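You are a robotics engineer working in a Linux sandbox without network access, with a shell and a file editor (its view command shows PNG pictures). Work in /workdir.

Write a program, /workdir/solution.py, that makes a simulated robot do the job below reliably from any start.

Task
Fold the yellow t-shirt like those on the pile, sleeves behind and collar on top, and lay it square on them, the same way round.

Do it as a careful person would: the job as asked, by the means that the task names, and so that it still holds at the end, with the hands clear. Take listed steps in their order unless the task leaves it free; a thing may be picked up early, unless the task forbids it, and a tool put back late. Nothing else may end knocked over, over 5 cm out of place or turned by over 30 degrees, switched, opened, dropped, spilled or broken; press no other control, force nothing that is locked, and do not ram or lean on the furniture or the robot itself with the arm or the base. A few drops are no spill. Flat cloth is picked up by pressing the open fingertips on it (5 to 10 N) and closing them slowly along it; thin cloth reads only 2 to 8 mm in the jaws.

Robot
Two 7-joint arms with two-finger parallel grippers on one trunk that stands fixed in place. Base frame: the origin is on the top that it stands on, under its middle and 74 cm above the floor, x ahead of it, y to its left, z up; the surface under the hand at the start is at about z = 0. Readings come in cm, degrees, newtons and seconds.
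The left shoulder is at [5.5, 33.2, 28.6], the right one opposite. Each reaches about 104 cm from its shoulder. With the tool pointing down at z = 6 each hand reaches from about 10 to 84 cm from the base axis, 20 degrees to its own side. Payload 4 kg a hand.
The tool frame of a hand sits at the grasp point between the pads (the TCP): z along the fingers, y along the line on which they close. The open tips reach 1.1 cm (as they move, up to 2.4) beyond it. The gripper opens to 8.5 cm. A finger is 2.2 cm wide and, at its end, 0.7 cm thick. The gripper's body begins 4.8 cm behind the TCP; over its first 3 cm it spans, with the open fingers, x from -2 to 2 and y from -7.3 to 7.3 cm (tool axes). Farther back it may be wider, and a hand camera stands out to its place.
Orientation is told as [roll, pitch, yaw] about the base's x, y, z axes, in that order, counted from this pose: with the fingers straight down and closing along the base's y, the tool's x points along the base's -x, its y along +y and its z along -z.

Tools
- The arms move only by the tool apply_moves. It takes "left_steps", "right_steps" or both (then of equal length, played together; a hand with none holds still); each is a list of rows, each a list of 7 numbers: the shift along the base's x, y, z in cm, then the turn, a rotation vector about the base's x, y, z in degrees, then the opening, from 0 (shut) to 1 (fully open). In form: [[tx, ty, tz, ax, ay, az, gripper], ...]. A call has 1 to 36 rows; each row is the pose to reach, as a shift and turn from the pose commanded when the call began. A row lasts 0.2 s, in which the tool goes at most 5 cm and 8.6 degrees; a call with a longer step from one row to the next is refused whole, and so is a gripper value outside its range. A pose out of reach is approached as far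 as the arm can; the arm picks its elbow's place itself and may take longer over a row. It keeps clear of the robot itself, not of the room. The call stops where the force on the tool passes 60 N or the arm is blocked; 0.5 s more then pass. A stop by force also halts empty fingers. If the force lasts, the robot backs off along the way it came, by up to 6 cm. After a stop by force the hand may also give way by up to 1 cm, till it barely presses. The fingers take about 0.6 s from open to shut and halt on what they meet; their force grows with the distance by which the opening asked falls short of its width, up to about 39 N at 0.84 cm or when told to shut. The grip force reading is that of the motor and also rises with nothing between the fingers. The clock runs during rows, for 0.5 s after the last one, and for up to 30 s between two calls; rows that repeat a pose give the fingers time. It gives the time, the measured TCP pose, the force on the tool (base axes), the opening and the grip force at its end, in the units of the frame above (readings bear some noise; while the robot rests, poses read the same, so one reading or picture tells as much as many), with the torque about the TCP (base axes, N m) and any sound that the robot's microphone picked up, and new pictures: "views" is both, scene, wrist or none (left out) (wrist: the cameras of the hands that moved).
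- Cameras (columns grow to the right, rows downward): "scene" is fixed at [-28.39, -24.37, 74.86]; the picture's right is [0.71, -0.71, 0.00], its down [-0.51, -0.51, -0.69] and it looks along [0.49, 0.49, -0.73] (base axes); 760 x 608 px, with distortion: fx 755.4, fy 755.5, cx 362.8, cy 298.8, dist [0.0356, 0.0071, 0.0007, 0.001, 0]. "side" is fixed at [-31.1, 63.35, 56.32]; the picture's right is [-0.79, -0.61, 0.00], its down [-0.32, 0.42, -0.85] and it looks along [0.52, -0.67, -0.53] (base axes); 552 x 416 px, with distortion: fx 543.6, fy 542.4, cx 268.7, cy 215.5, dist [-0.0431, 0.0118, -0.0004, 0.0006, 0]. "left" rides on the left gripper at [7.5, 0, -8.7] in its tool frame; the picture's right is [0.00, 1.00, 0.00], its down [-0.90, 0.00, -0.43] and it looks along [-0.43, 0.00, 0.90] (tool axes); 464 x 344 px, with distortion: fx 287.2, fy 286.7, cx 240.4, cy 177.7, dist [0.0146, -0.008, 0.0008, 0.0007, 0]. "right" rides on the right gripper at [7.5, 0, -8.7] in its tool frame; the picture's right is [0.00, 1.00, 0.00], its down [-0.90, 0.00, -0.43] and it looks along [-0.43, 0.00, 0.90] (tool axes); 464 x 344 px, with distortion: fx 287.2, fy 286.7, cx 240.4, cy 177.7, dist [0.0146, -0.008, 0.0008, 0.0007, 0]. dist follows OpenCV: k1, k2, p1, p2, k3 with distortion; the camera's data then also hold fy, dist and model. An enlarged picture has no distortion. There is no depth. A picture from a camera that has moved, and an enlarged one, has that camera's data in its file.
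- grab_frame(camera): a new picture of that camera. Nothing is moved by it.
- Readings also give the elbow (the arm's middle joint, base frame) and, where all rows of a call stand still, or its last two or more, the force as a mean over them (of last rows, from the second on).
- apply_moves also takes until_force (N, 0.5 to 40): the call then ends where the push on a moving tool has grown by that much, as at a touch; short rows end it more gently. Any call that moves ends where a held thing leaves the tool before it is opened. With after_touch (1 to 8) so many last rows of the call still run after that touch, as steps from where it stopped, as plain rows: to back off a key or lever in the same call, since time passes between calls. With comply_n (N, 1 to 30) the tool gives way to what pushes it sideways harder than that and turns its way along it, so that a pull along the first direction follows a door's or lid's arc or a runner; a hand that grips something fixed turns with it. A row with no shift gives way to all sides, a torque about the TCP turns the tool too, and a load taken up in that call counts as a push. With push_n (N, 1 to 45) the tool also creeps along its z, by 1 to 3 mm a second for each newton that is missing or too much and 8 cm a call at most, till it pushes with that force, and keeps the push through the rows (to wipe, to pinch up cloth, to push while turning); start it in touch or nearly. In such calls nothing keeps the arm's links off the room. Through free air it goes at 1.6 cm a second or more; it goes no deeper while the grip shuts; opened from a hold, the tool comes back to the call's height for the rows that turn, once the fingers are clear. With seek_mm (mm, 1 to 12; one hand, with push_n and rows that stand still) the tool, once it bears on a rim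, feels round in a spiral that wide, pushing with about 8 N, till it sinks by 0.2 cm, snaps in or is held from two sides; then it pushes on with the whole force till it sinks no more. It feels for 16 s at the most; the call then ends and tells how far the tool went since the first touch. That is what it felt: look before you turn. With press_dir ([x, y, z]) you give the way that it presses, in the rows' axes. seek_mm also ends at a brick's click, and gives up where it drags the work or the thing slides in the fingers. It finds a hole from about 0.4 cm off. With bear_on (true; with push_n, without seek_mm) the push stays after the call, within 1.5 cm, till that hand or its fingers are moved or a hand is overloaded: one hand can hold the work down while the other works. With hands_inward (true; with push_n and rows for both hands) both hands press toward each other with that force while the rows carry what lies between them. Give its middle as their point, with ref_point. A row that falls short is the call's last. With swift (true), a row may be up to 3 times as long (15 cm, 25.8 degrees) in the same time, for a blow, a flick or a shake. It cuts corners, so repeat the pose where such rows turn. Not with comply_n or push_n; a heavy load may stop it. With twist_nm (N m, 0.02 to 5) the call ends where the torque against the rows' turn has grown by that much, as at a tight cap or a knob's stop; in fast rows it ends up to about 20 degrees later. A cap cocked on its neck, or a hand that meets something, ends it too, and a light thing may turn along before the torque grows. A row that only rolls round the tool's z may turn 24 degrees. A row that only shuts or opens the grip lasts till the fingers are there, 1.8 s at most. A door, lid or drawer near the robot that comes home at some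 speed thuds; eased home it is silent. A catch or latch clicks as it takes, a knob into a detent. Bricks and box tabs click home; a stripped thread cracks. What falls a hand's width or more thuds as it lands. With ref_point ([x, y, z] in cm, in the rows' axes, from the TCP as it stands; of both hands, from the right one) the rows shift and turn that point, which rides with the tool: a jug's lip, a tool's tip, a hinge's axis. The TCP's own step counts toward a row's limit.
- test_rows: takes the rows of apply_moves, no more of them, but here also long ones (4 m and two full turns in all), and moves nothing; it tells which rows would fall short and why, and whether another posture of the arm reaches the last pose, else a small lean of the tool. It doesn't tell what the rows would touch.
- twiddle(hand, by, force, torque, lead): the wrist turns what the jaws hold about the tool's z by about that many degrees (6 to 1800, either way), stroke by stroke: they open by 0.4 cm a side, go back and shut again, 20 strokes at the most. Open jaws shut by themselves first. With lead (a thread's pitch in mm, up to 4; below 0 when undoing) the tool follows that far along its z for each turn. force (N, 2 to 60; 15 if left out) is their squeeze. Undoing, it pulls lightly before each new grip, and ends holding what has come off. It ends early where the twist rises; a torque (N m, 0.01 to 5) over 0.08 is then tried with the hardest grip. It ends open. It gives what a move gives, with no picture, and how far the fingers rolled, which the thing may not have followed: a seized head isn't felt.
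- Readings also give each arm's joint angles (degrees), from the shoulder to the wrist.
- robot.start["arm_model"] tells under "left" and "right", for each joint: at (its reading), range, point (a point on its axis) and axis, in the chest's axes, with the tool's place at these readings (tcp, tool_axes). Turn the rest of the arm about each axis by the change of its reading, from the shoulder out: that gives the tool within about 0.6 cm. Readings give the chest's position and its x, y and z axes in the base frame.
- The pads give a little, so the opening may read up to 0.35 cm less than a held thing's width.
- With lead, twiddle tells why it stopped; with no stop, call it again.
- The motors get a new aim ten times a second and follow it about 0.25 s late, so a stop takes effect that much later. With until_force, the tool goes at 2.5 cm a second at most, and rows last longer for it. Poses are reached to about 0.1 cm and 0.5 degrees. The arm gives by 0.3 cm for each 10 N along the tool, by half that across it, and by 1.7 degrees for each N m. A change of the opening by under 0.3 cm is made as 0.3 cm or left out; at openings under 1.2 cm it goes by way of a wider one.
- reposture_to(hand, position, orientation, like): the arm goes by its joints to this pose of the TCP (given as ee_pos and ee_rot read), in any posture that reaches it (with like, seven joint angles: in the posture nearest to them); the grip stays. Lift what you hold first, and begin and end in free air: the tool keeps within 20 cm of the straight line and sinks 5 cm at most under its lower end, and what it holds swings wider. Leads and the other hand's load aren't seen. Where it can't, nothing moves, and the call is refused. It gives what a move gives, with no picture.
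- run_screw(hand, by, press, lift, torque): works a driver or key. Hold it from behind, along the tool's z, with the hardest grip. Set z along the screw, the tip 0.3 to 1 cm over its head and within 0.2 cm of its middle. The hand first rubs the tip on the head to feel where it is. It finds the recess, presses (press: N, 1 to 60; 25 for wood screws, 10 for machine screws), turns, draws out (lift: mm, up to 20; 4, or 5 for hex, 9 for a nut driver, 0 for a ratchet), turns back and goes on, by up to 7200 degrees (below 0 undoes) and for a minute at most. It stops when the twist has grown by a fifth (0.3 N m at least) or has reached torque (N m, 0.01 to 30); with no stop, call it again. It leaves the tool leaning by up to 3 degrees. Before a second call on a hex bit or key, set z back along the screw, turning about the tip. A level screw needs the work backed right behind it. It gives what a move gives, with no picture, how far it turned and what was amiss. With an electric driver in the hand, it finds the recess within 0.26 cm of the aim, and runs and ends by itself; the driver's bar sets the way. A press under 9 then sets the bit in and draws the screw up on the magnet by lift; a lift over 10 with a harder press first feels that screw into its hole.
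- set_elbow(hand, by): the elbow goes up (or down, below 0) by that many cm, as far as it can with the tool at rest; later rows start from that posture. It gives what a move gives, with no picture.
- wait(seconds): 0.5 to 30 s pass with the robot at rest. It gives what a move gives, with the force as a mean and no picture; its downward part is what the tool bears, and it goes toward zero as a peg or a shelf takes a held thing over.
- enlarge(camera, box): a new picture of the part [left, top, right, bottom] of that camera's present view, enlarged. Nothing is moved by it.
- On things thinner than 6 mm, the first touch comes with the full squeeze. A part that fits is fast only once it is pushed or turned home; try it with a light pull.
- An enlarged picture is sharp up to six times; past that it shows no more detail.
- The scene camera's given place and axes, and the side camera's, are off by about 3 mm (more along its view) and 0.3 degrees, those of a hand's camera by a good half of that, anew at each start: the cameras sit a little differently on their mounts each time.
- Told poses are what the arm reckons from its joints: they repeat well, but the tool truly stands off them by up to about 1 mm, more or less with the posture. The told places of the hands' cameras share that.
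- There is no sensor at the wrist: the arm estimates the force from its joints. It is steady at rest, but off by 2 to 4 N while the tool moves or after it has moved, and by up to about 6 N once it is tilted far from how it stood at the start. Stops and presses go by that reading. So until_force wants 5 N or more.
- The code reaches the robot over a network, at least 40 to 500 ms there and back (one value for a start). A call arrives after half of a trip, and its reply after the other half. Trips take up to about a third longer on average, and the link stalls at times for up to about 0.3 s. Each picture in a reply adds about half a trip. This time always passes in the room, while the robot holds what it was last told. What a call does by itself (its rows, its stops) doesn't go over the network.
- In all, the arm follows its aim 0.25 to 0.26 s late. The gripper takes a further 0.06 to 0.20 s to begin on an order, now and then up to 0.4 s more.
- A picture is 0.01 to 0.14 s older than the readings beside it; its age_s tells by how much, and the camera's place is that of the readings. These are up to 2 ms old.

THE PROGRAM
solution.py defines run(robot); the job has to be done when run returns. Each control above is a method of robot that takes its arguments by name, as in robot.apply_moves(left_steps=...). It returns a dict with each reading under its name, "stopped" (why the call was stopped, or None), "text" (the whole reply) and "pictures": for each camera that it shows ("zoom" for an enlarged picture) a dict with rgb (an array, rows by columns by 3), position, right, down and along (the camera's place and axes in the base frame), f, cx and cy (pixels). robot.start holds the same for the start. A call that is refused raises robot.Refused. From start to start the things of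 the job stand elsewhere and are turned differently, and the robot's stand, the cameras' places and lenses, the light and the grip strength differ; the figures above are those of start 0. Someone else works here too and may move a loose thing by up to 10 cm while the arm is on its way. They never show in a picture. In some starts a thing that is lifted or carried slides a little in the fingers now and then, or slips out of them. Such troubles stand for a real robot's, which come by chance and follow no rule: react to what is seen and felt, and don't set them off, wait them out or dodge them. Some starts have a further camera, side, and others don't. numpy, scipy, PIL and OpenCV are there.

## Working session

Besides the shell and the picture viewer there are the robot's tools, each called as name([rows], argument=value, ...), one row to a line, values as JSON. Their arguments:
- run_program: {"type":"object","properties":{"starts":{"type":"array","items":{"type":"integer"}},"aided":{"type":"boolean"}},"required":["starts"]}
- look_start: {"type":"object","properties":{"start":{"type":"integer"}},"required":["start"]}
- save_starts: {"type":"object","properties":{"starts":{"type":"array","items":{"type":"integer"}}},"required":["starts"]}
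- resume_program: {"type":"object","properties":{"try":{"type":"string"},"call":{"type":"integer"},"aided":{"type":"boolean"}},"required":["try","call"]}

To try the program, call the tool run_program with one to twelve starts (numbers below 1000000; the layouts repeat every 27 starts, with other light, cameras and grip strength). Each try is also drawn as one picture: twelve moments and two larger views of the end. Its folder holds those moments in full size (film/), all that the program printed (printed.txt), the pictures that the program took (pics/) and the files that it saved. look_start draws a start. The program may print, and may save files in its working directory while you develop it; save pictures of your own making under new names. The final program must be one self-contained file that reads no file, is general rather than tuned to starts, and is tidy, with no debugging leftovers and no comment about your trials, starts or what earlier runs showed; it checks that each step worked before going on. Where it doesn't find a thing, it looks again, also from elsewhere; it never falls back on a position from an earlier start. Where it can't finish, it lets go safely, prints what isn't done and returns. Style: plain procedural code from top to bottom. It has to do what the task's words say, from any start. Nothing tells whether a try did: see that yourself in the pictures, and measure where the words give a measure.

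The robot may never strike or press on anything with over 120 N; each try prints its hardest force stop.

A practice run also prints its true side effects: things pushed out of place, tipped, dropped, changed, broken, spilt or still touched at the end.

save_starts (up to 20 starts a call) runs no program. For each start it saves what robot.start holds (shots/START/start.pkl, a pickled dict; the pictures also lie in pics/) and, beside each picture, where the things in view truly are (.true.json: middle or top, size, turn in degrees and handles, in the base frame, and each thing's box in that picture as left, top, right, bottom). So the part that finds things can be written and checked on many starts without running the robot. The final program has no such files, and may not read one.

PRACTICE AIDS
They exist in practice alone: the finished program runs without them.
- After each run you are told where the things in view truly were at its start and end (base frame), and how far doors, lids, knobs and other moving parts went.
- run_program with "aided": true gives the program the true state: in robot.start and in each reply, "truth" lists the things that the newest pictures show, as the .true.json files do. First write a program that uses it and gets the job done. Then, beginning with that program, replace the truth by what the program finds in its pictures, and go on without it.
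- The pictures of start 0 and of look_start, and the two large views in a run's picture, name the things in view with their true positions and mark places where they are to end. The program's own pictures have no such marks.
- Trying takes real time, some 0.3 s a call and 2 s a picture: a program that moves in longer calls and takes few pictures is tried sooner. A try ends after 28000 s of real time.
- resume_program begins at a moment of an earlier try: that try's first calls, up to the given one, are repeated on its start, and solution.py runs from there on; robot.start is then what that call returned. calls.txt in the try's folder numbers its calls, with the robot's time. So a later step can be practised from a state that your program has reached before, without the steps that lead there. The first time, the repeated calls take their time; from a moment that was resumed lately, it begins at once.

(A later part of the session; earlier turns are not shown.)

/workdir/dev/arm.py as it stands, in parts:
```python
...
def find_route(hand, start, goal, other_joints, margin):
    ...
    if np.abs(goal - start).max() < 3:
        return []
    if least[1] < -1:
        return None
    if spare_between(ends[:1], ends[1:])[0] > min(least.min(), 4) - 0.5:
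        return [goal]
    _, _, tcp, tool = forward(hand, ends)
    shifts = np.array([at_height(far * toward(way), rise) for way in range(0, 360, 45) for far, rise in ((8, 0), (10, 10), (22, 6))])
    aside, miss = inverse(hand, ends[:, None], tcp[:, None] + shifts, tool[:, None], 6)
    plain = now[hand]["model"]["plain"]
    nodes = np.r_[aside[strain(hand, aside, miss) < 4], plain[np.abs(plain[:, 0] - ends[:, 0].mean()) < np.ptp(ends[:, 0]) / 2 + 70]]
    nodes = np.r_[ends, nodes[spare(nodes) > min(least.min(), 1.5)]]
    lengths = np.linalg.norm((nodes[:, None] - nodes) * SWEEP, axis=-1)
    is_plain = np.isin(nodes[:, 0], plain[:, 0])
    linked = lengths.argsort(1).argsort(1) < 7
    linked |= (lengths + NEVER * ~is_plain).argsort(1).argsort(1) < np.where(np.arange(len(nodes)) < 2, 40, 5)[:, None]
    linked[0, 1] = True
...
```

```bash
cd /workdir; cat dev/note.py dev/build.py dev/brief.py dev/states.py /tmp/dry.py /tmp/rooms.py /tmp/c1.py; nproc; free -g
```

```text
import time, os, traceback
def note(tag, hands=(), *more):
    r = now['reply']; now.setdefault('t0', time.time())
    with open('log.txt', 'a') as f:
        print(f"[{time.time()-now['t0']:.0f}s t={r['t']}]", tag, *more, 'STOP '+str(r['stopped'])[:120] if r['stopped'] and hands else '', file=f)
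        if tag != 'hop':
            for h in hands: print('    ', h, r[h+'_ee_pos'], r[h+'_ee_rot'], 'F', r[h+'_contact_force'], 'open', r[h+'_opening'], np.round(r[h+'_joint angles']).astype(int).tolist(), file=f)
        if hands and 'short' in r['text']: print('     SHORT', [l for l in r['text'].split('\n') if 'short' in l], file=f)
        for t in r.get('truth', []) or []:
            if 'yellow' in t['name']:
                if t != now.get('Y') and tag != 'hop': print('     own', t['own_corners'], 'neck', t['neck'], 'open', t['lies_open'], 'top', t['top_z'], file=f)
                now['Y'] = t
            if 'white' in t['name']: now['Wh'] = (t['centre'], t['yaw'] + 90)
def keep(tag, shirt, **more):
    import pickle
    now['kept'] = now.get('kept', 0) + 1
    pickle.dump((tag, shirt, room, now.get('Y'), more), open(f"state{now['kept']:02d}.pkl", 'wb'))
def variant(*options):
    try: return options[int(os.getcwd().split('start')[-1].split('_')[0]) // 27 % len(options)]
    except ValueError: return options[0]
def cached_frame(choose):
    import pickle
    f = f"/workdir/frames/fr{int(os.getcwd().split('start')[-1].split('_')[0]) % 27}.pkl"
    return pickle.load(open(f, 'rb')) if os.path.exists(f) else choose()
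# python dev/build.py [final] : joins the parts into solution.py
import sys,re
final='final' in sys.argv; out=''
for name in ('arm','see','plans','job'):
    t=open(f'/workdir/dev/{name}.py').read()
    t=re.sub(r'^from (arm|see|plans) import \*\n+','',t)
    t=t.replace("exec(open('/workdir/dev/note.py').read())  # DEBUG\n",'' if final else '\n\n'+open('/workdir/dev/note.py').read())
    out+=t.rstrip()+'\n\n\n'
if final: out=out.replace('#FINAL ','')
if final: out=''.join(l for l in out.splitlines(True) if '# DEBUG' not in l and not l.strip().startswith('note('))
open('/workdir/solution.py','w').write(out.rstrip()+'\n'); compile(out,'solution','exec'); print(len(out.splitlines()),'lines')
import sys,glob,re
ds=sorted(glob.glob('/workdir/runs/'+sys.argv[1]+'_start*'),key=lambda d:int(d.split('start')[-1])%27)
pat=sys.argv[2] if len(sys.argv)>2 and sys.argv[2] else r'place|slide plan|===|laid|size|stack|RESULT|TROUBLE|CRASH|carried False|reach |plan 1000'
for d in ds:
    s=d.split('start')[-1]
    if sys.argv[3:] and s not in sys.argv[3:]: continue
    L=open(d+'/log.txt').read().split('\n'); T=[l for l in L if l.startswith('[')]
    print('#',s,int(s)%27,T[-1].split(']')[0]+']',' | '.join(re.sub(r'\s+',' ',re.sub(r' \{.*','',l.split('] ',1)[1])).strip().replace('[ ','[').replace('. ',' ').replace('.]',']') for l in T if re.match(pat,l.split('] ',1)[1]) or re.search('size',l.split('] ',1)[1][:12]) and 'size' in pat))
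import sys,glob,re,pickle; sys.path.insert(0,'/workdir/dev')
from see import *
# each kept look of a run as a top view, collar way up:  run slice size px per_row [starts]
sel=eval('np.s_['+sys.argv[2]+']'); S=float(sys.argv[3]); px=int(sys.argv[4]); per=int(sys.argv[5]); rows=[]
ds=sorted(glob.glob('/workdir/runs/'+sys.argv[1]+'_start*'),key=lambda d:int(d.split('start')[-1])%27)
if sys.argv[6:]: ds=[d for d in ds if d.split('start')[-1] in sys.argv[6:]]
for d in ds:
    fs=sorted(glob.glob(d+'/state*.pkl')); o=[]
    for f in (fs[sel] if isinstance(sel,slice) else [fs[i] for i in np.atleast_1d(sel) if -len(fs)<=i<len(fs)]):
        tag,sh,rm,Y,more=pickle.load(open(f,'rb')); room.update(rm); a=sh['way']; b=across(a); c=(sh['area'].min(0)+sh['area'].max(0))/2; p=rm['pile']
        if off_pile(c)<0: c=p['middle']
        g=np.linspace(S/2,-S/2,px); pl=c+g[:,None,None]*a+g[None,:,None]*b
        uv=project(sh['pictures'][0],at_height(pl,(off_pile(c)<0)*p['top']+sh['height']))[0].astype(np.float32); v=cv2.remap(sh['pictures'][0]['rgb'],uv,None,cv2.INTER_LINEAR).astype(float)
        v=np.clip(v*(215/max(1,np.percentile(v.max(2),95))),0,255).astype(np.uint8)
        to=lambda q:(np.stack([(q-c)@b,(q-c)@a],-1)*-px/S+px/2).astype(np.int32)
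        cv2.polylines(v,[to(spot((p['middle'],p['way']),np.array([1,1,-1,-1])*p['size'][0]/2,np.array([1,-1,-1,1])*p['size'][1]/2))],True,(255,0,255),1)
        cv2.putText(v,d.split('start')[-1]+' '+f[-6:-4],(3,14),0,0.5,(255,0,0),1); o.append(v)
    if o: rows.append(o)
n=max(map(len,rows)); z=np.zeros((px,px,3),np.uint8); rows=[np.hstack(r+[z]*(n-len(r))) for r in rows]
while len(rows)%per: rows.append(0*rows[0])
cv2.imwrite('/workdir/dev/v.png',np.vstack([np.hstack(rows[k:k+per]) for k in range(0,len(rows),per)])[...,::-1])
import sys,os,time; sys.path.insert(0,'/tmp')
from rooms import *
import job
def shape(frame,half,h):
    poly=np.array(half+[(a,-t) for a,t in half[::-1]],float); P=spot(frame,poly[:,0],poly[:,1]); c=P.mean(0)
    g=np.arange(-40,40,CELL); pl=np.stack(np.meshgrid(g,g,indexing='ij'),-1)+c; m=cv2.fillPoly(np.zeros(pl.shape[:2],np.uint8),[((P-pl[0,0])/CELL)[:,::-1].round().astype(np.int32)],1)
    ct=max(cv2.findContours(m,cv2.RETR_EXTERNAL,cv2.CHAIN_APPROX_NONE)[0],key=len)[:,0]
    return dict(area=pl[m>0],outline=evenly(pl[ct[:,1],ct[:,0]]),height=h,print=np.zeros((0,2)),hidden=[],way=frame[1],pictures=[])
TT=[(0,13.8),(21,14.5),(22,21),(29,23),(36,12),(38.5,5),(37,0.1)]
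for s in map(int,sys.argv[1:]):
    heap=setup(s); os.makedirs(f'/tmp/d_start{s}',exist_ok=True); os.chdir(f'/tmp/d_start{s}'); open('log.txt','w'); t0=time.time()
    W={'shirt':dict(heap,way=toward(0),pictures=[]),'n':0}
    now['left']['reach'],now['right']['reach']=pickle.load(open(f'/tmp/reach{BASE[s%27]}.pkl','rb')); W['place']=pickle.load(open(f'/workdir/frames/fr{s%27}.pkl','rb')); cf=None
    def fs(expected,way,h,used=()):
        c=expected.mean(0); job.look_at(job.ring(c,np.linalg.norm(expected-c,axis=1).max()),45); return dict(W['shirt'],way=way)
    def carry(grips,shirt,real=W.setdefault('c',getattr(job,'_c',job.carry))):
        real(grips,shirt); W['n']+=1; n=W['n']; pl=W['place']
        if n==1: W['shirt']=shape((spot(pl,6,0),pl[1]),[(0,14),(18,14.5),(23,21),(26.5,22.5),(26.5,0.1)],.5)
        if n==2: W['shirt']=shape(pl,TT,.5)
        if n==3:
            sd=np.sign(within(pl,grips[0]['path'][0,:2])[1]); sh=W['shirt']; k=sd*within(pl,sh['area'])[1]<8.8; o=sh['outline']; a,t=within(pl,o)
            W['shirt']=dict(sh,area=sh['area'][k],outline=evenly(spot(pl,a,sd*np.minimum(sd*t,8.8))))
        if n==4: W['shirt']=shape(pl,[(0,8.3),(36,8.8),(38.5,5),(37,0.1)],.5)
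        if n==5: f=frame_of(shirt); W['shirt']=shape((spot(f,19,0),f[1]),[(0,8.8),(17,8.8),(19.5,5),(18,0.1)],.5)
        if n==6: p=room['pile']; W['shirt']=shape((p['middle']-9.7*p['way'],p['way']),[(0,8.8),(17,8.8),(19.5,5),(18,0.1)],.5)
        return True
    def po(grip,force,real=getattr(job,'_p',job.press_on)):
        real(grip,force); W['shirt']=slid(W['shirt'],np.r_[grip['path'][-1,:2],grip['spin'][-1]])
    if not hasattr(job,'_c'): job._c,job._p=job.carry,job.press_on
    job.carry,job.press_on,job.find_shirt,job.choose_frame=carry,po,fs,cf
    job.read_arms=lambda s:0; job.survey=lambda:(np.zeros(2),0); job.find_pile=lambda g:0; job.chart_reach=lambda:0; job.has_moved=lambda *a:False
    job.run(now['robot'])
    L=open('log.txt').read().split('\n'); print(s,s%27,'%.0fs'%(time.time()-t0),len([l for l in L if '] hop' in l]),'hops',L[-2][:200] if 'TROUBLE' in L[-2] else '' if 'CRASH' not in ''.join(L) else '\n'.join(L[-12:]))
    print('    ',' | '.join(re.sub(r' \{.*','',l.split('] ',1)[1]).strip() for l in L if re.search(r'\] (slide plan|plan|NO WAY|RESULT)',l)),flush=True)
import sys,glob,pickle,re,os; sys.path.insert(0,'/workdir/dev'); os.chdir('/tmp')
from plans import *; from fake import Fake; from walls import *; import common
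BASE={}
for l in (0,1,3,8,14,16,17,21,24): BASE[l]=27
for l in (2,4,6,9,11,12,13,15,20,26): BASE[l]=29
for l in (5,7,10,19,25): BASE[l]=34
BASE.update({18:45,22:49,23:50})
def setup(s):
    """room of layout s%27: the map of its stance with the true pile; the heap moved to its true place"""
    l=s%27; b=BASE[l]; now.clear(); now['missed']=[]; room.clear()
    rb=Fake(l); now['robot']=rb; now['reply']=rb.start
    r,sh=pickle.load(open(f'/tmp/room{b}.pkl','rb')); room.update(r); read_arms(rb.start)
    if l not in (18,22,23):
        T=common.truth(l); T0=common.truth(b%27); w=T['folded white t-shirt']
        room['pile']=dict(room['pile'],middle=np.array(w['centre'][:2]),way=toward(w['yaw']+90.))
        y,y0=T['yellow t-shirt'],T0['yellow t-shirt']; d=lambda y:heading(np.array(y['neck'][:2])-y['own_corners'][0][:2])
        sh=dict(sh,**{k:moved(sh[k],np.r_[y['centre'][:2],d(y)-d(y0)],np.array(y0['centre'][:2])) for k in ('area','outline')})
    return sh
from rooms import *
import time
for s in map(int,sys.argv[1:]):
    setup(s); t=time.time(); f=f'/tmp/reach{BASE[s%27]}.pkl'
    if not os.path.exists(f): chart_reach(); pickle.dump((now['left']['reach'],now['right']['reach']),open(f,'wb'))
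    now['left']['reach'],now['right']['reach']=pickle.load(open(f,'rb')); t1=time.time()
    try: fr=choose_frame()
    except Trouble: fr=None
    D=sorted(now['dbg'],key=lambda x:x[1]); P,G,sq=now['guess']
    print(s,'t %.0f %.0f'%(t1-t,time.time()-t1),len(P),'ok',sum(d[1]<NEVER for d in D),[(d[0].tolist(),round(d[1]),round(sq(d[0])),[i for i,e in enumerate(now['dbg']) if e is d][0]) for d in D[:2]],fr and [round(plan_grips(g)[0]) for g in usual_steps(fr)],flush=True)
    if fr: pickle.dump(fr,open(f'/workdir/frames/fr{s%27}.pkl','wb'))
2
               total        used        free      shared  buff/cache   available
Mem:               3           0           3           0           0           3
Swap:              0           0           0
```

```bash
cd /workdir; sed -i 's/aside, miss = inverse(hand, ends\[:, None\], tcp/aside, miss = inverse(hand, np.repeat(ends[:, None], len(shifts), 1), tcp/' dev/arm.py; cd /tmp; export OMP_NUM_THREADS=1 OPENBLAS_NUM_THREADS=1; time timeout 550 python dry.py 0 35 2>&1 | tail -60 | cut -c1-220
```

```text
0 0 28s 118 hops 
     slide plan 8.6 3.6 [-15.  10.   0.] [-31.  18. 150.] 3.0 | plan 1.7 | plan 4.9 | plan 5.6 | plan 10.4 | plan 11.8 | plan 9.1 | slide plan 41.2 7.5 [-23.  27.   0.] [15. 17. 90.] 1.4 | plan 4.1 | slide plan 37.2 8.3 
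35 8 13s 89 hops 
     slide plan 11.0 4.2 [-10.  11.   0.] [-26.  17. 135.] 0.7 | plan 3.0 | plan 6.7 | plan 8.3 | plan 11.7 | plan 4.2 | plan 8.2 | slide plan 16.6 5.7 [-19.  28.   0.] [ 19.  12. 165.] 1.9 | plan 2.3 | plan 11.6 | RESUL
real	0m41.688s
user	0m40.648s
sys	0m0.280s
```

```bash
cd /tmp; export OMP_NUM_THREADS=1 OPENBLAS_NUM_THREADS=1; grep '^\[' d_start0/log.txt | grep -v '] hop' | cut -c1-200 | tail -32; (time timeout 550 python dry.py 7 34 18 45 2>&1 | tail -30 | cut -c1-420) > o1.txt 2>&1 & (time timeout 550 python dry.py 2 29 53 50 2>&1 | tail -30 | cut -c1-420) > o2.txt 2>&1; wait; cat o1.txt o2.txt
```

```text
[6s t=191.9] move True 
[6s t=193.6] move True 
[6s t=193.6] carried True 6 6 
[6s t=217.6] look right 0.5 
[6s t=217.6] stack [19.2 17.5] 
[7s t=217.6] reach 1000.0 
[16s t=217.6] slide plan 41.2 7.5 [-23.  27.   0.] [15. 17. 90.] 1.4 
[16s t=217.6] plan 4.1 {'right': ([-22.6, 27.4, 1.0], [-0.17, 0.0, -0.98], 90)} 
[17s t=242.3] move True 
[17s t=244.2] move True 
[17s t=249.1] move True 
[17s t=251.0] move True 
[17s t=253.0] look right 0.4 
[17s t=253.0] reach 33.5 
[25s t=253.0] slide plan 37.2 8.3 [15. 17.  0.] [-23.  17.  75.] 1.9 
[26s t=253.0] plan 1.0 {'right': ([15.4, 17.4, 1.0], [0.0, 0.0, -1.0], 0)} 
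[26s t=269.7] move True 
[26s t=271.6] move True 
[26s t=276.1] move True 
[26s t=278.0] move True 
[26s t=282.0] look right 0.4 
[26s t=282.0] reach 28.8 
[26s t=282.0] === transfer fold [19.2 17.5] 
[26s t=282.0] plan 28.8 {'right': ([-12.2, 15.8, 0.3], [0.0, 0.0, -1.0], 150), 'left': ([-18.7, 27.2, 0.3], [0.0, 0.0, -1.0], 0)} 
[27s t=301.5] move True 
[27s t=302.2] move True 
[27s t=307.7] move True 
[27s t=312.8] move True 
[27s t=314.5] move True 
[27s t=314.5] carried True 17 17 
[27s t=320.5] look right 0.3 
[27s t=320.5] RESULT [-0.6  0.4 -0.   0. ] 0 [19.4 17.7] 
7 7 9s 35 hops 
     slide plan 7.9 3.1 [13. 14.  0.] [ 29.   4. -45.] 2.8 | plan 0.4 | plan 3.9 | plan 3.5 | plan 1.7 | plan 9.1 | plan 6.5 | plan 7.0 | RESULT [-0.7  0.2 -0.   0.1] 0 [19.3 17.8]
34 7 16s 38 hops 
     slide plan 7.9 3.1 [13. 14.  0.] [ 29.   4. -45.] 2.8 | plan 0.4 | plan 3.9 | plan 3.5 | plan 1.7 | plan 9.1 | plan 6.5 | slide plan 14.2 4.6 [21. 12.  0.] [35. -2.  0.] 2.4 | plan 0.4 | plan 9.6 | RESULT [-0.7  0.2 -0.   0.1] 0 [19.3 17.8]
18 18 14s 63 hops 
     slide plan 25.2 4.2 [ -7. -15.   0.] [-27. -17. -45.] 3.1 | plan 2.1 | plan 20.9 | plan 20.4 | plan 14.4 | plan 13.7 | plan 11.3 | slide plan 12.9 6.5 [-15. -28.   0.] [-27.   4.  60.] 3.0 | plan 3.7 | plan 6.4 | RESULT [-0.7  0.3 -0.   0. ] 0 [19.4 17.7]
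45 18 17s 63 hops 
     slide plan 25.2 4.2 [ -7. -15.   0.] [-27. -17. -45.] 3.1 | plan 2.1 | plan 20.9 | plan 20.4 | plan 14.4 | plan 13.7 | plan 11.3 | slide plan 20.9 4.9 [-15. -28.   0.] [-31.   4.  60.] 3.0 | plan 3.7 | plan 16.1 | RESULT [-0.7  0.3 -0.   0. ] 0 [19.4 17.7]

real	0m56.277s
user	0m53.190s
sys	0m0.351s
2 2 16s 61 hops 
     slide plan 16.2 2.0 [ 12. -13.   0.] [ 28.   7. 165.] 1.9 | plan 0.4 | plan 14.1 | plan 15.7 | plan 10.1 | plan 19.4 | plan 8.4 | slide plan 9.3 5.5 [27.  5.  0.] [  25.   -7. -165.] 2.3 | plan 0.5 | plan 3.8 | RESULT [-0.5  0.6  0.2  0.1] 0 [19.4 17.8]
29 2 17s 61 hops 
     slide plan 16.2 2.0 [ 12. -13.   0.] [ 28.   7. 165.] 1.9 | plan 0.4 | plan 14.1 | plan 15.7 | plan 10.1 | plan 19.4 | plan 8.4 | slide plan 11.3 4.5 [27.  5.  0.] [ 31.   3. 165.] 4.6 | plan 0.2 | plan 6.9 | RESULT [-0.5  0.6  0.2  0.1] 0 [19.4 17.8]
53 26 15s 59 hops 
     slide plan 15.4 3.2 [  9. -15.   0.] [ 35.   3. 180.] 2.4 | plan 0.8 | plan 13.1 | plan 13.0 | plan 9.3 | plan 19.2 | plan 8.3 | slide plan 10.7 5.0 [27.  5.  0.] [ 27.   3. 165.] 7.4 | plan 0.2 | plan 5.8 | RESULT [-0.5  0.5  0.1  0.1] 0 [19.4 17.7]
50 23 16s 82 hops 
     slide plan 12.3 4.1 [-10. -12.   0.] [-26. -18. -45.] 1.5 | plan 3.4 | plan 8.0 | plan 13.4 | plan 13.2 | plan 17.2 | plan 9.6 | slide plan 17.8 3.8 [-17. -31.   0.] [-37.  -5.  75.] 2.0 | plan 3.3 | plan 14.2 | RESULT [-0.8  0.3 -0.1  0. ] 0 [19.3 17.7]

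real	1m4.999s
user	1m0.676s
sys	0m0.453s
```

```bash
cd /workdir; python dev/build.py
```

```text
1473 lines
```

run_program(starts=[325,354,338,368,326,355,333,377,329,361,342,374], aided=true)

```text
start 325: the program ran to its end; ended at 668 s after 207 calls; force stops 0; side effects: none; picture: runs/019_start325/film.png
truly, at the start (base frame, cm): yellow t-shirt middle [-18.1, 10.8, 2.3], its own corners (two of the hem, then the upper outer ends) [[-22.9, 3.1, 0.2], [-13.8, 4.0, 1.5], [-7.9, 8.7, 1.1], [-27.8, 15.4, 0.1]], the middle of its top edge [-8.2, 16.2, 1.4], 24% lying open; folded white t-shirt middle [22.4, -3.3, 3.0], turned -63.0 degrees; folded teal t-shirt middle [22.4, -2.9, 1.0], turned -66.0 degrees
truly, at the end (base frame, cm): yellow t-shirt middle [21.3, -3.9, 5.2], its own corners (two of the hem, then the upper outer ends) [[24.5, 3.1, 5.0], [28.4, -8.1, 3.7], [27.4, -0.5, 4.2], [22.7, -0.5, 5.4]], the middle of its top edge [32.3, 0.5, 4.2], 32% lying open; folded white t-shirt middle [22.9, -0.9, 3.0], turned -52.0 degrees; folded teal t-shirt middle [22.3, -1.5, 1.0], turned -63.0 degrees

start 354: the program ran to its end; ended at 323 s after 108 calls; force stops 0; side effects: none; picture: runs/019_start354/film.png
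truly, at the start (base frame, cm): yellow t-shirt middle [-14.7, 13.8, 2.3], its own corners (two of the hem, then the upper outer ends) [[-20.4, 6.7, 0.2], [-11.2, 6.5, 1.5], [-4.8, 10.4, 1.1], [-23.7, 19.6, 0.1]], the middle of its top edge [-4.2, 17.9, 1.4], 24% lying open; folded white t-shirt middle [22.4, -3.6, 3.0], turned -65.0 degrees; folded teal t-shirt middle [22.4, -3.2, 1.0], turned -68.0 degrees
truly, at the end (base frame, cm): yellow t-shirt middle [-35.0, 13.0, -0.9], its own corners (two of the hem, then the upper outer ends) [[-32.6, -6.1, -9.5], [-52.4, 13.9, -10.7], [-39.7, 32.1, 0.1], [-13.5, 5.9, 0.5]], the middle of its top edge [-24.3, 25.5, 0.2], 74% lying open
Not done: the shirt isn't spread

start 338: the program ran to its end; ended at 650 s after 258 calls; force stops 0; side effects: none; picture: runs/019_start338/film.png
truly, at the start (base frame, cm): yellow t-shirt middle [-11.8, 12.6, 2.3], its own corners (two of the hem, then the upper outer ends) [[-17.7, 5.7, 0.2], [-8.5, 5.2, 1.5], [-2.0, 9.0, 1.1], [-20.7, 18.6, 0.1]], the middle of its top edge [-1.2, 16.4, 1.4], 24% lying open; folded white t-shirt middle [24.1, -3.2, 3.0], turned -33.0 degrees; folded teal t-shirt middle [23.7, -2.3, 1.0], turned -36.0 degrees
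truly, at the end (base frame, cm): yellow t-shirt middle [25.8, -5.4, 5.3], its own corners (two of the hem, then the upper outer ends) [[23.7, 3.2, 4.3], [34.1, -4.3, 4.3], [26.6, -1.2, 4.8], [28.6, -2.1, 5.1]], the middle of its top edge [32.8, 3.6, 4.2], 32% lying open; folded white t-shirt middle [24.7, -2.0, 3.0], turned -35.0 degrees; folded teal t-shirt middle [24.3, -1.1, 1.0], turned -37.0 degrees
Not done: the folded shirt isn't square on the pile

start 368: the program ran to its end; ended at 933 s after 322 calls; force stops 0; side effects: none; picture: runs/019_start368/film.png
truly, at the start (base frame, cm): yellow t-shirt middle [-13.0, 10.9, 2.3], its own corners (two of the hem, then the upper outer ends) [[-18.3, 3.5, 0.2], [-9.1, 3.8, 1.5], [-3.0, 8.1, 1.1], [-22.4, 16.1, 0.1]], the middle of its top edge [-2.8, 15.6, 1.4], 24% lying open; folded white t-shirt middle [25.2, -3.1, 3.0], turned -42.0 degrees; folded teal t-shirt middle [25.2, -2.3, 1.0], turned -44.0 degrees
truly, at the end (base frame, cm): yellow t-shirt middle [21.8, -8.7, 3.3], its own corners (two of the hem, then the upper outer ends) [[27.4, 6.6, 5.9], [34.9, 2.5, 5.4], [21.2, -20.8, 0.1], [9.5, -10.3, 0.1]], the middle of its top edge [24.0, -17.4, 0.3], 46% lying open; folded white t-shirt middle [25.3, -3.5, 3.0], turned -42.0 degrees; folded teal t-shirt middle [25.3, -2.5, 1.0], turned -45.0 degrees
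truly, parts that move: door turns from 0 (shut) to 100 (open) degrees: 0 at the start, 0 to 0 on the way, 0 at the end
Not done: the folded shirt isn't square on the pile

start 326: the program ran to its end; ended at 511 s after 203 calls; force stops 0; side effects: tee is still touched; picture: runs/019_start326/film.png
truly, at the start (base frame, cm): yellow t-shirt middle [12.6, -12.8, 2.3], its own corners (two of the hem, then the upper outer ends) [[6.7, -19.7, 0.2], [15.9, -20.2, 1.5], [22.4, -16.4, 1.1], [3.7, -6.8, 0.1]], the middle of its top edge [23.1, -8.9, 1.4], 24% lying open; folded white t-shirt middle [41.9, -21.6, 3.0], turned -34.0 degrees; folded teal t-shirt middle [41.5, -20.6, 1.0], turned -37.0 degrees
truly, at the end (base frame, cm): yellow t-shirt middle [9.8, -7.3, 2.5], its own corners (two of the hem, then the upper outer ends) [[25.5, -13.2, 0.9], [3.7, -4.1, 0.2], [-3.5, -12.0, 0.1], [19.3, -15.9, 0.2]], the middle of its top edge [5.1, -5.2, 1.7], 27% lying open; folded white t-shirt middle [41.9, -21.6, 3.0], turned -34.0 degrees; folded teal t-shirt middle [41.5, -20.6, 1.0], turned -37.0 degrees
Not done: the shirt isn't laid out

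start 355: the program ran to its end; ended at 519 s after 154 calls; force stops 0; side effects: none; picture: runs/019_start355/film.png
truly, at the start (base frame, cm): yellow t-shirt middle [10.9, -12.7, 2.3], its own corners (two of the hem, then the upper outer ends) [[5.4, -20.0, 0.2], [14.5, -19.9, 1.5], [20.8, -15.8, 1.1], [1.7, -7.2, 0.1]], the middle of its top edge [21.2, -8.3, 1.4], 24% lying open; folded white t-shirt middle [43.1, -23.8, 3.0], turned -11.0 degrees; folded teal t-shirt middle [42.8, -23.5, 1.0], turned -13.0 degrees
truly, at the end (base frame, cm): yellow t-shirt middle [41.8, -25.7, 5.5], its own corners (two of the hem, then the upper outer ends) [[43.3, -17.1, 4.5], [32.3, -31.8, 2.9], [45.0, -27.3, 4.8], [45.5, -24.8, 5.4]], the middle of its top edge [44.9, -16.1, 4.2], 30% lying open; folded white t-shirt middle [43.1, -23.8, 3.0], turned -11.0 degrees; folded teal t-shirt middle [42.8, -23.5, 1.0], turned -13.0 degrees

start 333: the program ran to its end; ended at 778 s after 297 calls; force stops 0; side effects: none; picture: runs/019_start333/film.png
truly, at the start (base frame, cm): yellow t-shirt middle [8.5, -14.7, 2.3], its own corners (two of the hem, then the upper outer ends) [[3.9, -22.5, 0.2], [12.9, -21.4, 1.5], [18.7, -16.6, 1.1], [-1.4, -10.4, 0.1]], the middle of its top edge [18.2, -9.1, 1.4], 24% lying open; folded white t-shirt middle [43.6, -20.8, 3.0], turned -31.0 degrees; folded teal t-shirt middle [43.2, -19.8, 1.0], turned -34.0 degrees
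truly, at the end (base frame, cm): yellow t-shirt middle [43.4, -22.2, 5.3], its own corners (two of the hem, then the upper outer ends) [[35.2, -15.0, 3.1], [49.0, -19.6, 4.5], [45.5, -15.9, 4.7], [48.9, -19.2, 6.2]], the middle of its top edge [48.8, -11.5, 3.0], 33% lying open; folded white t-shirt middle [43.6, -20.8, 3.0], turned -31.0 degrees; folded teal t-shirt middle [43.2, -19.8, 1.0], turned -34.0 degrees

start 377: the program ran to its end; ended at 425 s after 142 calls; force stops 1, the hardest at 60 N; side effects: none; picture: runs/019_start377/film.png
truly, at the start (base frame, cm): yellow t-shirt middle [9.3, -14.6, 2.3], its own corners (two of the hem, then the upper outer ends) [[4.3, -22.2, 0.2], [13.5, -21.6, 1.5], [19.4, -17.1, 1.1], [-0.3, -9.8, 0.1]], the middle of its top edge [19.3, -9.5, 1.4], 24% lying open; folded white t-shirt middle [41.3, -21.4, 3.0], turned -49.0 degrees; folded teal t-shirt middle [41.4, -20.7, 1.0], turned -52.0 degrees
truly, at the end (base frame, cm): yellow t-shirt middle [24.7, -3.0, 1.2], its own corners (two of the hem, then the upper outer ends) [[15.3, 2.0, 1.7], [5.3, -3.5, 0.2], [23.5, -18.1, 0.1], [34.5, 13.4, 0.3]], the middle of its top edge [39.2, -4.7, 0.2], 55% lying open; folded white t-shirt middle [41.3, -21.4, 3.0], turned -49.0 degrees; folded teal t-shirt middle [41.4, -20.7, 1.0], turned -52.0 degrees
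Not done: the shirt isn't laid out

start 329: the program ran to its end; ended at 564 s after 203 calls; force stops 0; side effects: none; picture: runs/019_start329/film.png
truly, at the start (base frame, cm): yellow t-shirt middle [13.5, 16.2, 2.3], its own corners (two of the hem, then the upper outer ends) [[4.6, 14.3, 0.2], [11.5, 8.3, 1.5], [18.9, 7.3, 1.1], [10.0, 26.3, 0.1]], the middle of its top edge [24.2, 12.7, 1.4], 24% lying open; folded white t-shirt middle [29.8, -20.4, 3.0], turned -63.0 degrees; folded teal t-shirt middle [29.9, -19.5, 1.0], turned -66.0 degrees
truly, at the end (base frame, cm): yellow t-shirt middle [33.4, 4.2, 1.2], its own corners (two of the hem, then the upper outer ends) [[25.6, 9.0, 0.2], [23.8, 3.6, 0.7], [37.2, -0.5, 1.7], [31.1, 7.0, 1.9]], the middle of its top edge [23.7, 4.5, 0.1], 29% lying open; folded white t-shirt middle [29.8, -20.4, 3.0], turned -63.0 degrees; folded teal t-shirt middle [29.9, -19.5, 1.0], turned -66.0 degrees
Not done: the folded shirt isn't square on the pile

start 361: the program ran to its end; ended at 490 s after 174 calls; force stops 0; side effects: none; picture: runs/019_start361/film.png
truly, at the start (base frame, cm): yellow t-shirt middle [12.3, 15.6, 2.3], its own corners (two of the hem, then the upper outer ends) [[3.3, 14.3, 0.2], [9.9, 7.9, 1.5], [17.3, 6.4, 1.1], [9.5, 26.0, 0.1]], the middle of its top edge [22.8, 11.5, 1.4], 24% lying open; folded white t-shirt middle [28.9, -18.3, 3.0], turned -102.0 degrees; folded teal t-shirt middle [29.4, -17.9, 1.0], turned -104.0 degrees
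truly, at the end (base frame, cm): yellow t-shirt middle [20.6, -17.4, 2.9], its own corners (two of the hem, then the upper outer ends) [[37.5, -15.6, 5.5], [36.0, -22.2, 5.7], [7.7, -23.6, 0.2], [11.3, -14.7, 2.1]], the middle of its top edge [16.1, -24.0, 0.4], 43% lying open; folded white t-shirt middle [28.9, -18.3, 3.0], turned -101.0 degrees; folded teal t-shirt middle [29.4, -17.9, 1.0], turned -104.0 degrees
Not done: the folded shirt isn't square on the pile

start 342: the program ran to its end; ended at 460 s after 184 calls; force stops 0; side effects: none; picture: runs/019_start342/film.png
truly, at the start (base frame, cm): yellow t-shirt middle [-7.0, -15.1, 2.3], its own corners (two of the hem, then the upper outer ends) [[2.1, -14.6, 0.2], [-3.8, -7.7, 1.5], [-11.0, -5.5, 1.1], [-5.2, -25.7, 0.1]], the middle of its top edge [-17.0, -10.0, 1.4], 24% lying open
truly, at the end (base frame, cm): yellow t-shirt middle [-17.7, 25.6, 5.5], its own corners (two of the hem, then the upper outer ends) [[-25.0, 19.7, 5.3], [-25.2, 30.3, 5.5], [-19.9, 25.7, 4.6], [-22.6, 25.5, 6.1]], the middle of its top edge [-27.3, 27.8, 4.2], 30% lying open; folded white t-shirt middle [-18.7, 25.5, 3.0], turned 90.0 degrees; folded teal t-shirt middle [-19.3, 25.0, 1.0], turned 88.0 degrees

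start 374: the program ran to its end; ended at 688 s after 319 calls; force stops 0; side effects: none; picture: runs/019_start374/film.png
truly, at the start (base frame, cm): yellow t-shirt middle [-10.7, -12.5, 2.3], its own corners (two of the hem, then the upper outer ends) [[-1.7, -11.5, 0.2], [-8.0, -4.9, 1.5], [-15.3, -3.2, 1.1], [-8.2, -23.0, 0.1]], the middle of its top edge [-21.0, -8.1, 1.4], 24% lying open
truly, at the end (base frame, cm): yellow t-shirt middle [-15.0, 16.0, 3.2], its own corners (two of the hem, then the upper outer ends) [[-29.0, 5.0, 6.7], [-31.9, 11.1, 5.4], [-3.5, 22.4, 0.1], [-1.8, 13.9, 0.8]], the middle of its top edge [-13.1, 25.6, 0.4], 44% lying open; folded white t-shirt middle [-21.5, 13.6, 3.0], turned 111.0 degrees; folded teal t-shirt middle [-21.8, 12.6, 1.0], turned 108.0 degrees
Not done: the folded shirt isn't square on the pile
```

```bash
cd /workdir; python dev/brief.py 019 'place|slide plan|===|laid|size|stack|RESULT|TROUBLE|CRASH|carried False|plan 1000|NO WAY|REFUSED' | cut -c1-1300; python dev/states.py 019 ':' 56 130 1
```

```text
# 325 1 [3677s t=667.5] NO WAY | NO WAY | NO WAY | place [-29 21] 45 [6, 6, 9, 13, 9] | NO WAY | slide plan 8.0 3.1 [-18 11 0] [-26 19 120] 5.4 | === lay | laid 25.8 43.1 print 0.20000000000000004 | === spread 25.4 7.5 [7.5 -1.7] 3 | spread size [35.3 42.2] False | === smooth | spread size [36.8 38.4] False | === smooth | smooth size [36.4 38.7] | === side -1 [[28.9, -17.2], [1.7, -14.1]] [9.3 8.1] | === side 1 [[28.7, 21.0], [1.5, 13.3]] [9.2 8.1] | NO WAY | === half [37.3 18.6] [15.3 15.7 16.1 16.4 16.4 15.9 16.8 17.7 18.1 18.7 18.1] | NO WAY | stack [18.5 18.3] | slide plan 34.2 7.0 [-15 35 0] [15 15 75] 1.7 | slide plan 34.3 5.3 [15 15 0] [15 15 0] 1.7 | === transfer fold [19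 18.7] | RESULT [0.5 0.2 1 0.4] -1 [20.6 19.3]
# 326 2 [3759s t=510.5] REFUSED left [31 -0 -6 86 -0 94 90] [61 11 -1 54 -5 106 -154] | REFUSED left [41 6 -9 70 -2 100 -32] [61 11 -1 54 -5 106 -154] | REFUSED left [48 9 -2 57 -7 106 -142] [61 11 -1 54 -5 106 -154] | REFUSED left [53 10 -4 55 -5 106 -148] [61 11 -1 54 -5 106 -154] | REFUSED left [53 10 -4 55 -5 106 -148] [61 11 -1 54 -5 106 -154] | REFUSED left [55 10 -5 54 -4 106 -151] [61 11 -1 54 -5 106 -154] | REFUSED left [55 10 -5 54 -4 106 -151] [61 11 -1 54 -5 106 -154] | REFUSED left [56 11 -5 54 -4 106 -153] [61 11 -1 54 -5 106 -154] | REFUSED left [56 11 -5 54 -4 106 -153] [61 11 -1 54 -5 106 -154] | REFUSED left [56 11 -5 54 -4 106 -153] [59 11 -3 54 -5 106 -153] | REFUSED left [56 11 -5 54 -4 106 -153] [61 11 -1 54 -5 106 -154] | REFUSED left [56 11 -5 54 -4 106 -153] [59 11 -3 54 -5 106 -153] | REFUSED left [56 11 -5 54 -4 106 -153] [61 11 -1 54 -5 106 -154] | REFUSED left [56 11 -5 54 -4 106 -153] [59 11 -3 54 -5 106 -153] | REFUSED left [56 11 -5 54 -4 106 -153] [61 11 -1 54 -5 106 -154] | REFUSED left [56 11 -5 54 -4 106 -153] [59 11 -3 54 -5 106 -153] | REFUSED left [56 11 -5 54 -4 106 -153] [61 11 -1 54 -5 106 -154] | REFUSED left [56 11 -5 54 -4 106 -153] [59 11 -3 54 -5 106 -153] | REFUSED left [56 11 -5 54 -4 106 -153] [61 11 -1 54 -5 106 -154] | REFUSED l
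# 354 3 [1679s t=322.2] NO WAY | NO WAY | NO WAY | NO WAY | NO WAY | NO WAY | NO WAY | NO WAY | NO WAY | NO WAY | NO WAY | NO WAY | NO WAY | NO WAY | NO WAY | NO WAY | NO WAY | place [-29 21] 45 [7, 6, 10, 13, 9] | slide plan 8.2 3.1 [-15 14 0] [-27 20 135] 5.4 | === lay | laid 24.8 43.3 print 0.24000000000000005 | === spread 24.8 9.0 [9 -2.3] 1 | === spread 30.1 5.0 [0.2 -2.6] 1 | === spread 29.8 5.0 [-2.1 -2.3] -1 | TROUBLE the shirt isn't spread
# 355 4 [3770s t=518.3] NO WAY | NO WAY | place [25 -3] 60 [6, 9, 8, 11, 6] | slide plan 9.5 2.7 [10 -13 0] [34 5 -180] 0.8 | === lay | laid 25.7 44.9 print 0.20000000000000004 | === spread 25.6 8.0 [8 1.4] -2 | spread size [36.5 43.9] True | === smooth | spread size [37.6 43.7] True | smooth size [37.6 43.7] | === side -1 [[28.5, -21.5], [1.5, -13.3]] [9.3 8.1] | === side 1 [[27.3, 19.3], [1.6, 13.4]] [9.7 8.5] | === half [37.4 17.8] [15.8 15.9 16.5 17 17.2 17.5 17.6 17.7 17.8 17.9 17.9] | stack [18.8 17.7] | slide plan 10.3 3.4 [33 8 0] [33 -0 -150] 2.8 | === transfer collar [19 18] | carried False 0 15 | === transfer collar [18.7 18 ] | RESULT [-3.7 2.9 2.6 -1.6] -9 [13.4 18.3] | === transfer collar [13.4 18.3] | RESULT [-1.2 1 0.6 0.1] -2 [19.9 18.8]
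# 329 5 [3761s t=563.3] NO WAY | REFUSED left [0 -1 9 97 0 84 -171] [14 5 -8 80 -28 97 -140] | REFUSED left [8 2 1 89 -14 90 -156] [14 5 -8 80 -28 97 -140] | REFUSED left [8 2 1 89 -14 90 -156] [14 5 -8 80 -28 97 -140] | REFUSED left [12 3 -3 85 -20 94 -148] [14 5 -8 80 -28 97 -140] | REFUSED left [12 3 -3 85 -20 94 -148] [14 5 -8 80 -28 97 -140] | REFUSED left [14 4 -5 82 -24 95 -144] [14 5 -8 80 -28 97 -140] | REFUSED left [14 4 -5 82 -24 95 -144] [14 5 -8 80 -28 97 -140] | REFUSED left [14 4 -5 82 -24 95 -144] [14 4 -6 81 -26 96 -142] | REFUSED left [14 4 -5 82 -24 95 -144] [14 5 -8 80 -28 97 -140] | REFUSED left [14 4 -5 82 -24 95 -144] [14 4 -6 81 -26 96 -142] | REFUSED left [14 4 -5 82 -24 95 -144] [14 5 -8 80 -28 97 -140] | REFUSED left [14 4 -5 82 -24 95 -144] [14 4 -6 81 -26 96 -142] | REFUSED left [14 4 -5 82 -24 95 -144] [14 5 -8 80 -28 97 -140] | REFUSED left [14 4 -5 82 -24 95 -144] [14 4 -6 81 -26 96 -142] | REFUSED left [14 4 -5 82 -24 95 -144] [14 5 -8 80 -28 97 -140] | REFUSED left [14 4 -5 82 -24 95 -144] [14 4 -6 81 -26 96 -142] | REFUSED left [14 4 -5 82 -24 95 -144] [14 5 -8 80 -28 97 -140] | REFUSED left [14 4 -5 82 -24 95 -144] [14 4 -6 81 -26 96 -142] | REFUSED left [14 4 -5 82 -24 95 -144] [14 5 -8 80 -28 97 -140] | REFUSED left [14 4 -5 82 -24 95 -144] [
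# 333 9 [3619s t=778.1] REFUSED left [62 0 -18 86 0 94 90] [60 11 -1 54 -5 106 -153] | REFUSED left [59 6 -11 70 -2 100 -31] [60 11 -1 54 -5 106 -153] | REFUSED left [59 6 -11 70 -2 100 -31] [60 11 -1 54 -5 106 -153] | REFUSED left [60 8 -6 62 -4 103 -92] [60 11 -1 54 -5 106 -153] | REFUSED left [60 8 -6 62 -4 103 -92] [60 11 -1 54 -5 106 -153] | REFUSED left [60 8 -6 62 -4 103 -92] [60 10 -3 58 -4 104 -123] | REFUSED left [60 8 -6 62 -4 103 -92] [60 11 -1 54 -5 106 -153] | REFUSED left [60 8 -6 62 -4 103 -92] [60 10 -3 58 -4 104 -123] | REFUSED left [60 8 -6 62 -4 103 -92] [60 11 -1 54 -5 106 -153] | REFUSED left [60 8 -6 62 -4 103 -92] [60 10 -3 58 -4 104 -123] | REFUSED left [60 8 -6 62 -4 103 -92] [60 11 -1 54 -5 106 -153] | REFUSED left [60 8 -6 62 -4 103 -92] [60 10 -3 58 -4 104 -123] | REFUSED left [60 8 -6 62 -4 103 -92] [60 11 -1 54 -5 106 -153] | REFUSED left [60 8 -6 62 -4 103 -92] [60 10 -3 58 -4 104 -123] | REFUSED left [60 8 -6 62 -4 103 -92] [60 11 -1 54 -5 106 -153] | REFUSED left [60 8 -6 62 -4 103 -92] [60 10 -3 58 -4 104 -123] | REFUSED left [60 8 -6 62 -4 103 -92] [60 11 -1 54 -5 106 -153] | REFUSED left [60 8 -6 62 -4 103 -92] [60 10 -3 58 -4 104 -123] | REFUSED left [60 8 -6 62 -4 103 -92] [60 11 -1 54 -5 106 -153] | REFUSED left [60 8 -6 62 -4 103 -92] [60 
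# 361 10 [3299s t=489.9] REFUSED left [-3 16 34 89 -9 78 -142] [14 5 -8 80 -28 97 -140] | REFUSED left [6 10 14 85 -18 88 -141] [14 5 -8 80 -28 97 -140] | REFUSED left [6 10 14 85 -18 88 -141] [14 5 -8 80 -28 97 -140] | REFUSED left [13 7 6 82 -23 93 -140] [14 5 -8 80 -28 97 -140] | REFUSED left [13 7 6 82 -23 93 -140] [14 5 -8 80 -28 97 -140] | REFUSED left [17 6 3 81 -26 95 -140] [14 5 -8 80 -28 97 -140] | REFUSED left [17 6 3 81 -26 95 -140] [14 5 -8 80 -28 97 -140] | REFUSED left [19 5 1 81 -27 96 -140] [14 5 -8 80 -28 97 -140] | REFUSED left [19 5 1 81 -27 96 -140] [14 5 -8 80 -28 97 -140] | REFUSED left [19 5 1 81 -27 96 -140] [16 5 -3 81 -27 97 -140] | REFUSED left [19 5 1 81 -27 96 -140] [14 5 -8 80 -28 97 -140] | REFUSED left [19 5 1 81 -27 96 -140] [16 5 -3 81 -27 97 -140] | REFUSED left [19 5 1 81 -27 96 -140] [14 5 -8 80 -28 97 -140] | REFUSED left [19 5 1 81 -27 96 -140] [16 5 -3 81 -27 97 -140] | REFUSED left [19 5 1 81 -27 96 -140] [14 5 -8 80 -28 97 -140] | REFUSED left [19 5 1 81 -27 96 -140] [16 5 -3 81 -27 97 -140] | REFUSED left [19 5 1 81 -27 96 -140] [14 5 -8 80 -28 97 -140] | REFUSED left [19 5 1 81 -27 96 -140] [16 5 -3 81 -27 97 -140] | REFUSED left [19 5 1 81 -27 96 -140] [14 5 -8 80 -28 97 -140] | REFUSED left [19 5 1 81 -27 96 -140] [16 5 -3 81 -27 97 
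# 338 14 [3772s t=649.6] NO WAY | NO WAY | NO WAY | NO WAY | NO WAY | place [-29 21] 45 [6, 5, 9, 12, 9] | slide plan 8.4 3.6 [-12 12 0] [-26 14 135] 2.5 | === lay | laid 26.0 43.9 print 0.08000000000000002 | === spread 26.0 7.3 [7.3 -2 ] 2 | === spread 29.2 5.0 [0.6 -2.4] 3 | spread size [33 42.1] False | === smooth | spread size [35.8 42.1] False | === smooth | smooth size [35.7 41.5] | === side -1 [[29.7, -19.2], [1.5, -14.0]] [9.3 8.1] | === side 1 [[28.9, 22.4], [5.1, 14.2]] [9.7 7.8] | === half [36.4 17.1] [16 16.4 16.4 16.7 16.7 17 17 16.9 17.2 17 17.1] | stack [19 17.4] | slide plan 26.7 8.1 [-15 31 0] [-15 21 180] 3.0 | REFUSED right [85 60 -61 72 51 76 156] [89 55 -7 39 -17 98 116] | REFUSED right [87 57 -35 55 18 87 135] [89 55 -7 39 -17 98 116] | REFUSED right [87 57 -35 55 18 87 135] [89 55 -7 39 -17 98 116] | REFUSED right [88 56 -23 47 2 92 125] [89 55 -7 39 -17 98 116] | REFUSED right [90 -13 -2 97 -0 96 91] [89 55 -7 39 -17 98 116] | REFUSED right [89 21 -5 68 -9 97 103] [89 55 -7 39 -17 98 116] | REFUSED right [89 21 -5 68 -9 97 103] [89 55 -7 39 -17 98 116] | REFUSED right [90 38 -6 53 -13 97 109] [89 55 -7 39 -17 98 116] | REFUSED right [90 -13 -2 97 -0 96 91] [89 55 -7 39 -17 98 116] | REFUSED right [89 21 -5 68 -9 97 103] [89 55 -7 39 -17 98 116] | REFUSED r
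# 368 17 [4177s t=933.2] NO WAY | NO WAY | NO WAY | NO WAY | NO WAY | NO WAY | place [-25 21] 53 [8, 9, 9, 5, 12] | slide plan 10.4 3.9 [-13 11 0] [-25 19 120] 2.1 | === lay | laid 25.3 41.5 print 2.6400000000000006 | === spread 25.1 8.9 [8.9 -2.1] -2 | spread size [34.5 41.4] False | === smooth | spread size [36.2 39.6] True | === smooth | smooth size [35.3 36.5] | === side -1 [[24.4, -14.5], [5.2, -14.1]] [9.3 8.1] | === side 1 [[25.9, 17.2], [1.7, 13.9]] [10.3 8 ] | === half [37.2 17.6] [16.5 16.7 17.4 17.6 17.7 17.6 17.1 17.4 17.9 16.6 17.1] | stack [18.4 18.8] | slide plan 36.6 7.9 [-11 37 0] [-7 25 165] 1.9 | slide plan 35.2 4.3 [-8 25 0] [16 17 15] 1.9 | slide plan 40.1 4.0 [16 17 0] [20 21 60] 1.4 | slide plan 29.8 4.8 [19 21 0] [5 17 -30] 1.8 | === transfer collar [19.1 19.8] | slide plan 27.0 4.1 [6 17 0] [6 17 0] 2.2 | === transfer collar [19.2 19.9] | slide plan 28.0 4.2 [6 17 0] [6 17 0] 2.1 | === transfer collar [19.2 19.9] | slide plan 27.4 4.2 [5 17 0] [5 17 0] 1.9 | === transfer collar [19.3 20.2] | RESULT [-0.2 6.3 0.3 0.1] 4 [25.6 18.5] | === transfer collar [25.6 18.5] | RESULT [-0 5.6 1.8 2.6] 2 [24.3 22.3] | TROUBLE the folded shirt isn't square on the pile
# 342 18 [2796s t=459.8] REFUSED left [73 -0 -6 86 0 94 90] [61 11 -1 53 -5 106 -153] | REFUSED left [69 6 -1 70 -3 100 -31] [61 11 -1 53 -5 106 -153] | REFUSED left [69 6 -1 70 -3 100 -31] [61 11 -1 53 -5 106 -153] | REFUSED left [65 9 -1 61 -4 103 -92] [61 11 -1 53 -5 106 -153] | REFUSED left [65 9 -1 61 -4 103 -92] [61 11 -1 53 -5 106 -153] | REFUSED left [65 9 -1 61 -4 103 -92] [63 10 -1 57 -4 105 -123] | REFUSED left [65 9 -1 61 -4 103 -92] [61 11 -1 53 -5 106 -153] | REFUSED left [65 9 -1 61 -4 103 -92] [63 10 -1 57 -4 105 -123] | REFUSED left [65 9 -1 61 -4 103 -92] [61 11 -1 53 -5 106 -153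] | REFUSED left [65 9 -1 61 -4 103 -92] [63 10 -1 57 -4 105 -123] | REFUSED left [65 9 -1 61 -4 103 -92] [61 11 -1 53 -5 106 -153] | REFUSED left [65 9 -1 61 -4 103 -92] [63 10 -1 57 -4 105 -123] | REFUSED left [65 9 -1 61 -4 103 -92] [61 11 -1 53 -5 106 -153] | REFUSED left [65 9 -1 61 -4 103 -92] [63 10 -1 57 -4 105 -123] | REFUSED left [65 9 -1 61 -4 103 -92] [61 11 -1 53 -5 106 -153] | REFUSED left [65 9 -1 61 -4 103 -92] [63 10 -1 57 -4 105 -123] | REFUSED left [65 9 -1 61 -4 103 -92] [61 11 -1 53 -5 106 -153] | REFUSED left [65 9 -1 61 -4 103 -92] [63 10 -1 57 -4 105 -123] | REFUSED left [65 9 -1 61 -4 103 -92] [61 11 -1 53 -5 106 -153] | REFUSED left [65 9 -1 61 -4 103 -92] [63 1
# 374 23 [3877s t=687.5] REFUSED left [57 0 -22 86 0 94 90] [61 11 -1 54 -5 106 -153] | REFUSED left [56 6 -15 70 -2 100 -32] [61 11 -1 54 -5 106 -153] | REFUSED left [56 6 -15 70 -2 100 -32] [61 11 -1 54 -5 106 -153] | REFUSED left [57 8 -9 62 -3 102 -93] [61 11 -1 54 -5 106 -153] | REFUSED left [57 8 -9 62 -3 102 -93] [61 11 -1 54 -5 106 -153] | REFUSED left [57 8 -9 62 -3 102 -93] [59 10 -5 58 -4 104 -123] | REFUSED left [57 8 -9 62 -3 102 -93] [61 11 -1 54 -5 106 -153] | REFUSED left [57 8 -9 62 -3 102 -93] [59 10 -5 58 -4 104 -123] | REFUSED left [57 8 -9 62 -3 102 -93] [61 11 -1 54 -5 106 -153] | REFUSED left [57 8 -9 62 -3 102 -93] [59 10 -5 58 -4 104 -123] | REFUSED left [57 8 -9 62 -3 102 -93] [61 11 -1 54 -5 106 -153] | REFUSED left [57 8 -9 62 -3 102 -93] [59 10 -5 58 -4 104 -123] | REFUSED left [57 8 -9 62 -3 102 -93] [61 11 -1 54 -5 106 -153] | REFUSED left [57 8 -9 62 -3 102 -93] [59 10 -5 58 -4 104 -123] | REFUSED left [57 8 -9 62 -3 102 -93] [61 11 -1 54 -5 106 -153] | REFUSED left [57 8 -9 62 -3 102 -93] [59 10 -5 58 -4 104 -123] | REFUSED left [57 8 -9 62 -3 102 -93] [61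 11 -1 54 -5 106 -153] | REFUSED left [57 8 -9 62 -3 102 -93] [59 10 -5 58 -4 104 -123] | REFUSED left [57 8 -9 62 -3 102 -93] [61 11 -1 54 -5 106 -153] | REFUSED left [57 8 -9 62 -3 102 -93] [59
# 377 26 [3730s t=424.4] REFUSED left [61 11 -1 53 -5 106 -153] [67 18 -10 62 -33 94 68] | REFUSED left [61 11 -1 53 -5 106 -153] [64 15 -5 57 -19 100 -43] | REFUSED left [61 11 -1 53 -5 106 -153] [67 18 -10 62 -33 94 68] | REFUSED left [61 11 -1 53 -5 106 -153] [64 15 -5 57 -19 100 -43] | REFUSED left [61 11 -1 53 -5 106 -153] [67 18 -10 62 -33 94 68] | REFUSED left [61 11 -1 53 -5 106 -153] [64 15 -5 57 -19 100 -43] | REFUSED left [61 11 -1 53 -5 106 -153] [67 18 -10 62 -33 94 68] | REFUSED left [61 11 -1 53 -5 106 -153] [64 15 -5 57 -19 100 -43] | REFUSED left [61 11 -1 53 -5 106 -153] [67 18 -10 62 -33 94 68] | REFUSED left [61 11 -1 53 -5 106 -153] [64 15 -5 57 -19 100 -43] | REFUSED left [61 11 -1 53 -5 106 -153] [67 18 -10 62 -33 94 68] | REFUSED left [61 11 -1 53 -5 106 -153] [64 15 -5 57 -19 100 -43] | NO WAY | place [23 -3] 60 [15, 16, 9, 19, 10] | slide plan 15.0 2.8 [9 -15 0] [21 7 165] 1.7 | === lay | laid 11.0 37.4 print 26.720000000000006 | slide plan 15.4 3.2 [12 -10 0] [40 -0 0] 0.8 | === lay | laid 13.8 25.6 print 0.5200000000000001 | slide plan 16.4 2.6 [11 -12 0] [29 14 -105] 1.1 | === lay | carried False 1 6 | laid 21.8 26.9 print 1.0000000000000002 | slide plan 20.0 8.5 [26 -10 0] [32 4 150] -3.6 | === lay | carried False 2 6 | laid 32.3 30.4 print 23.320000
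```

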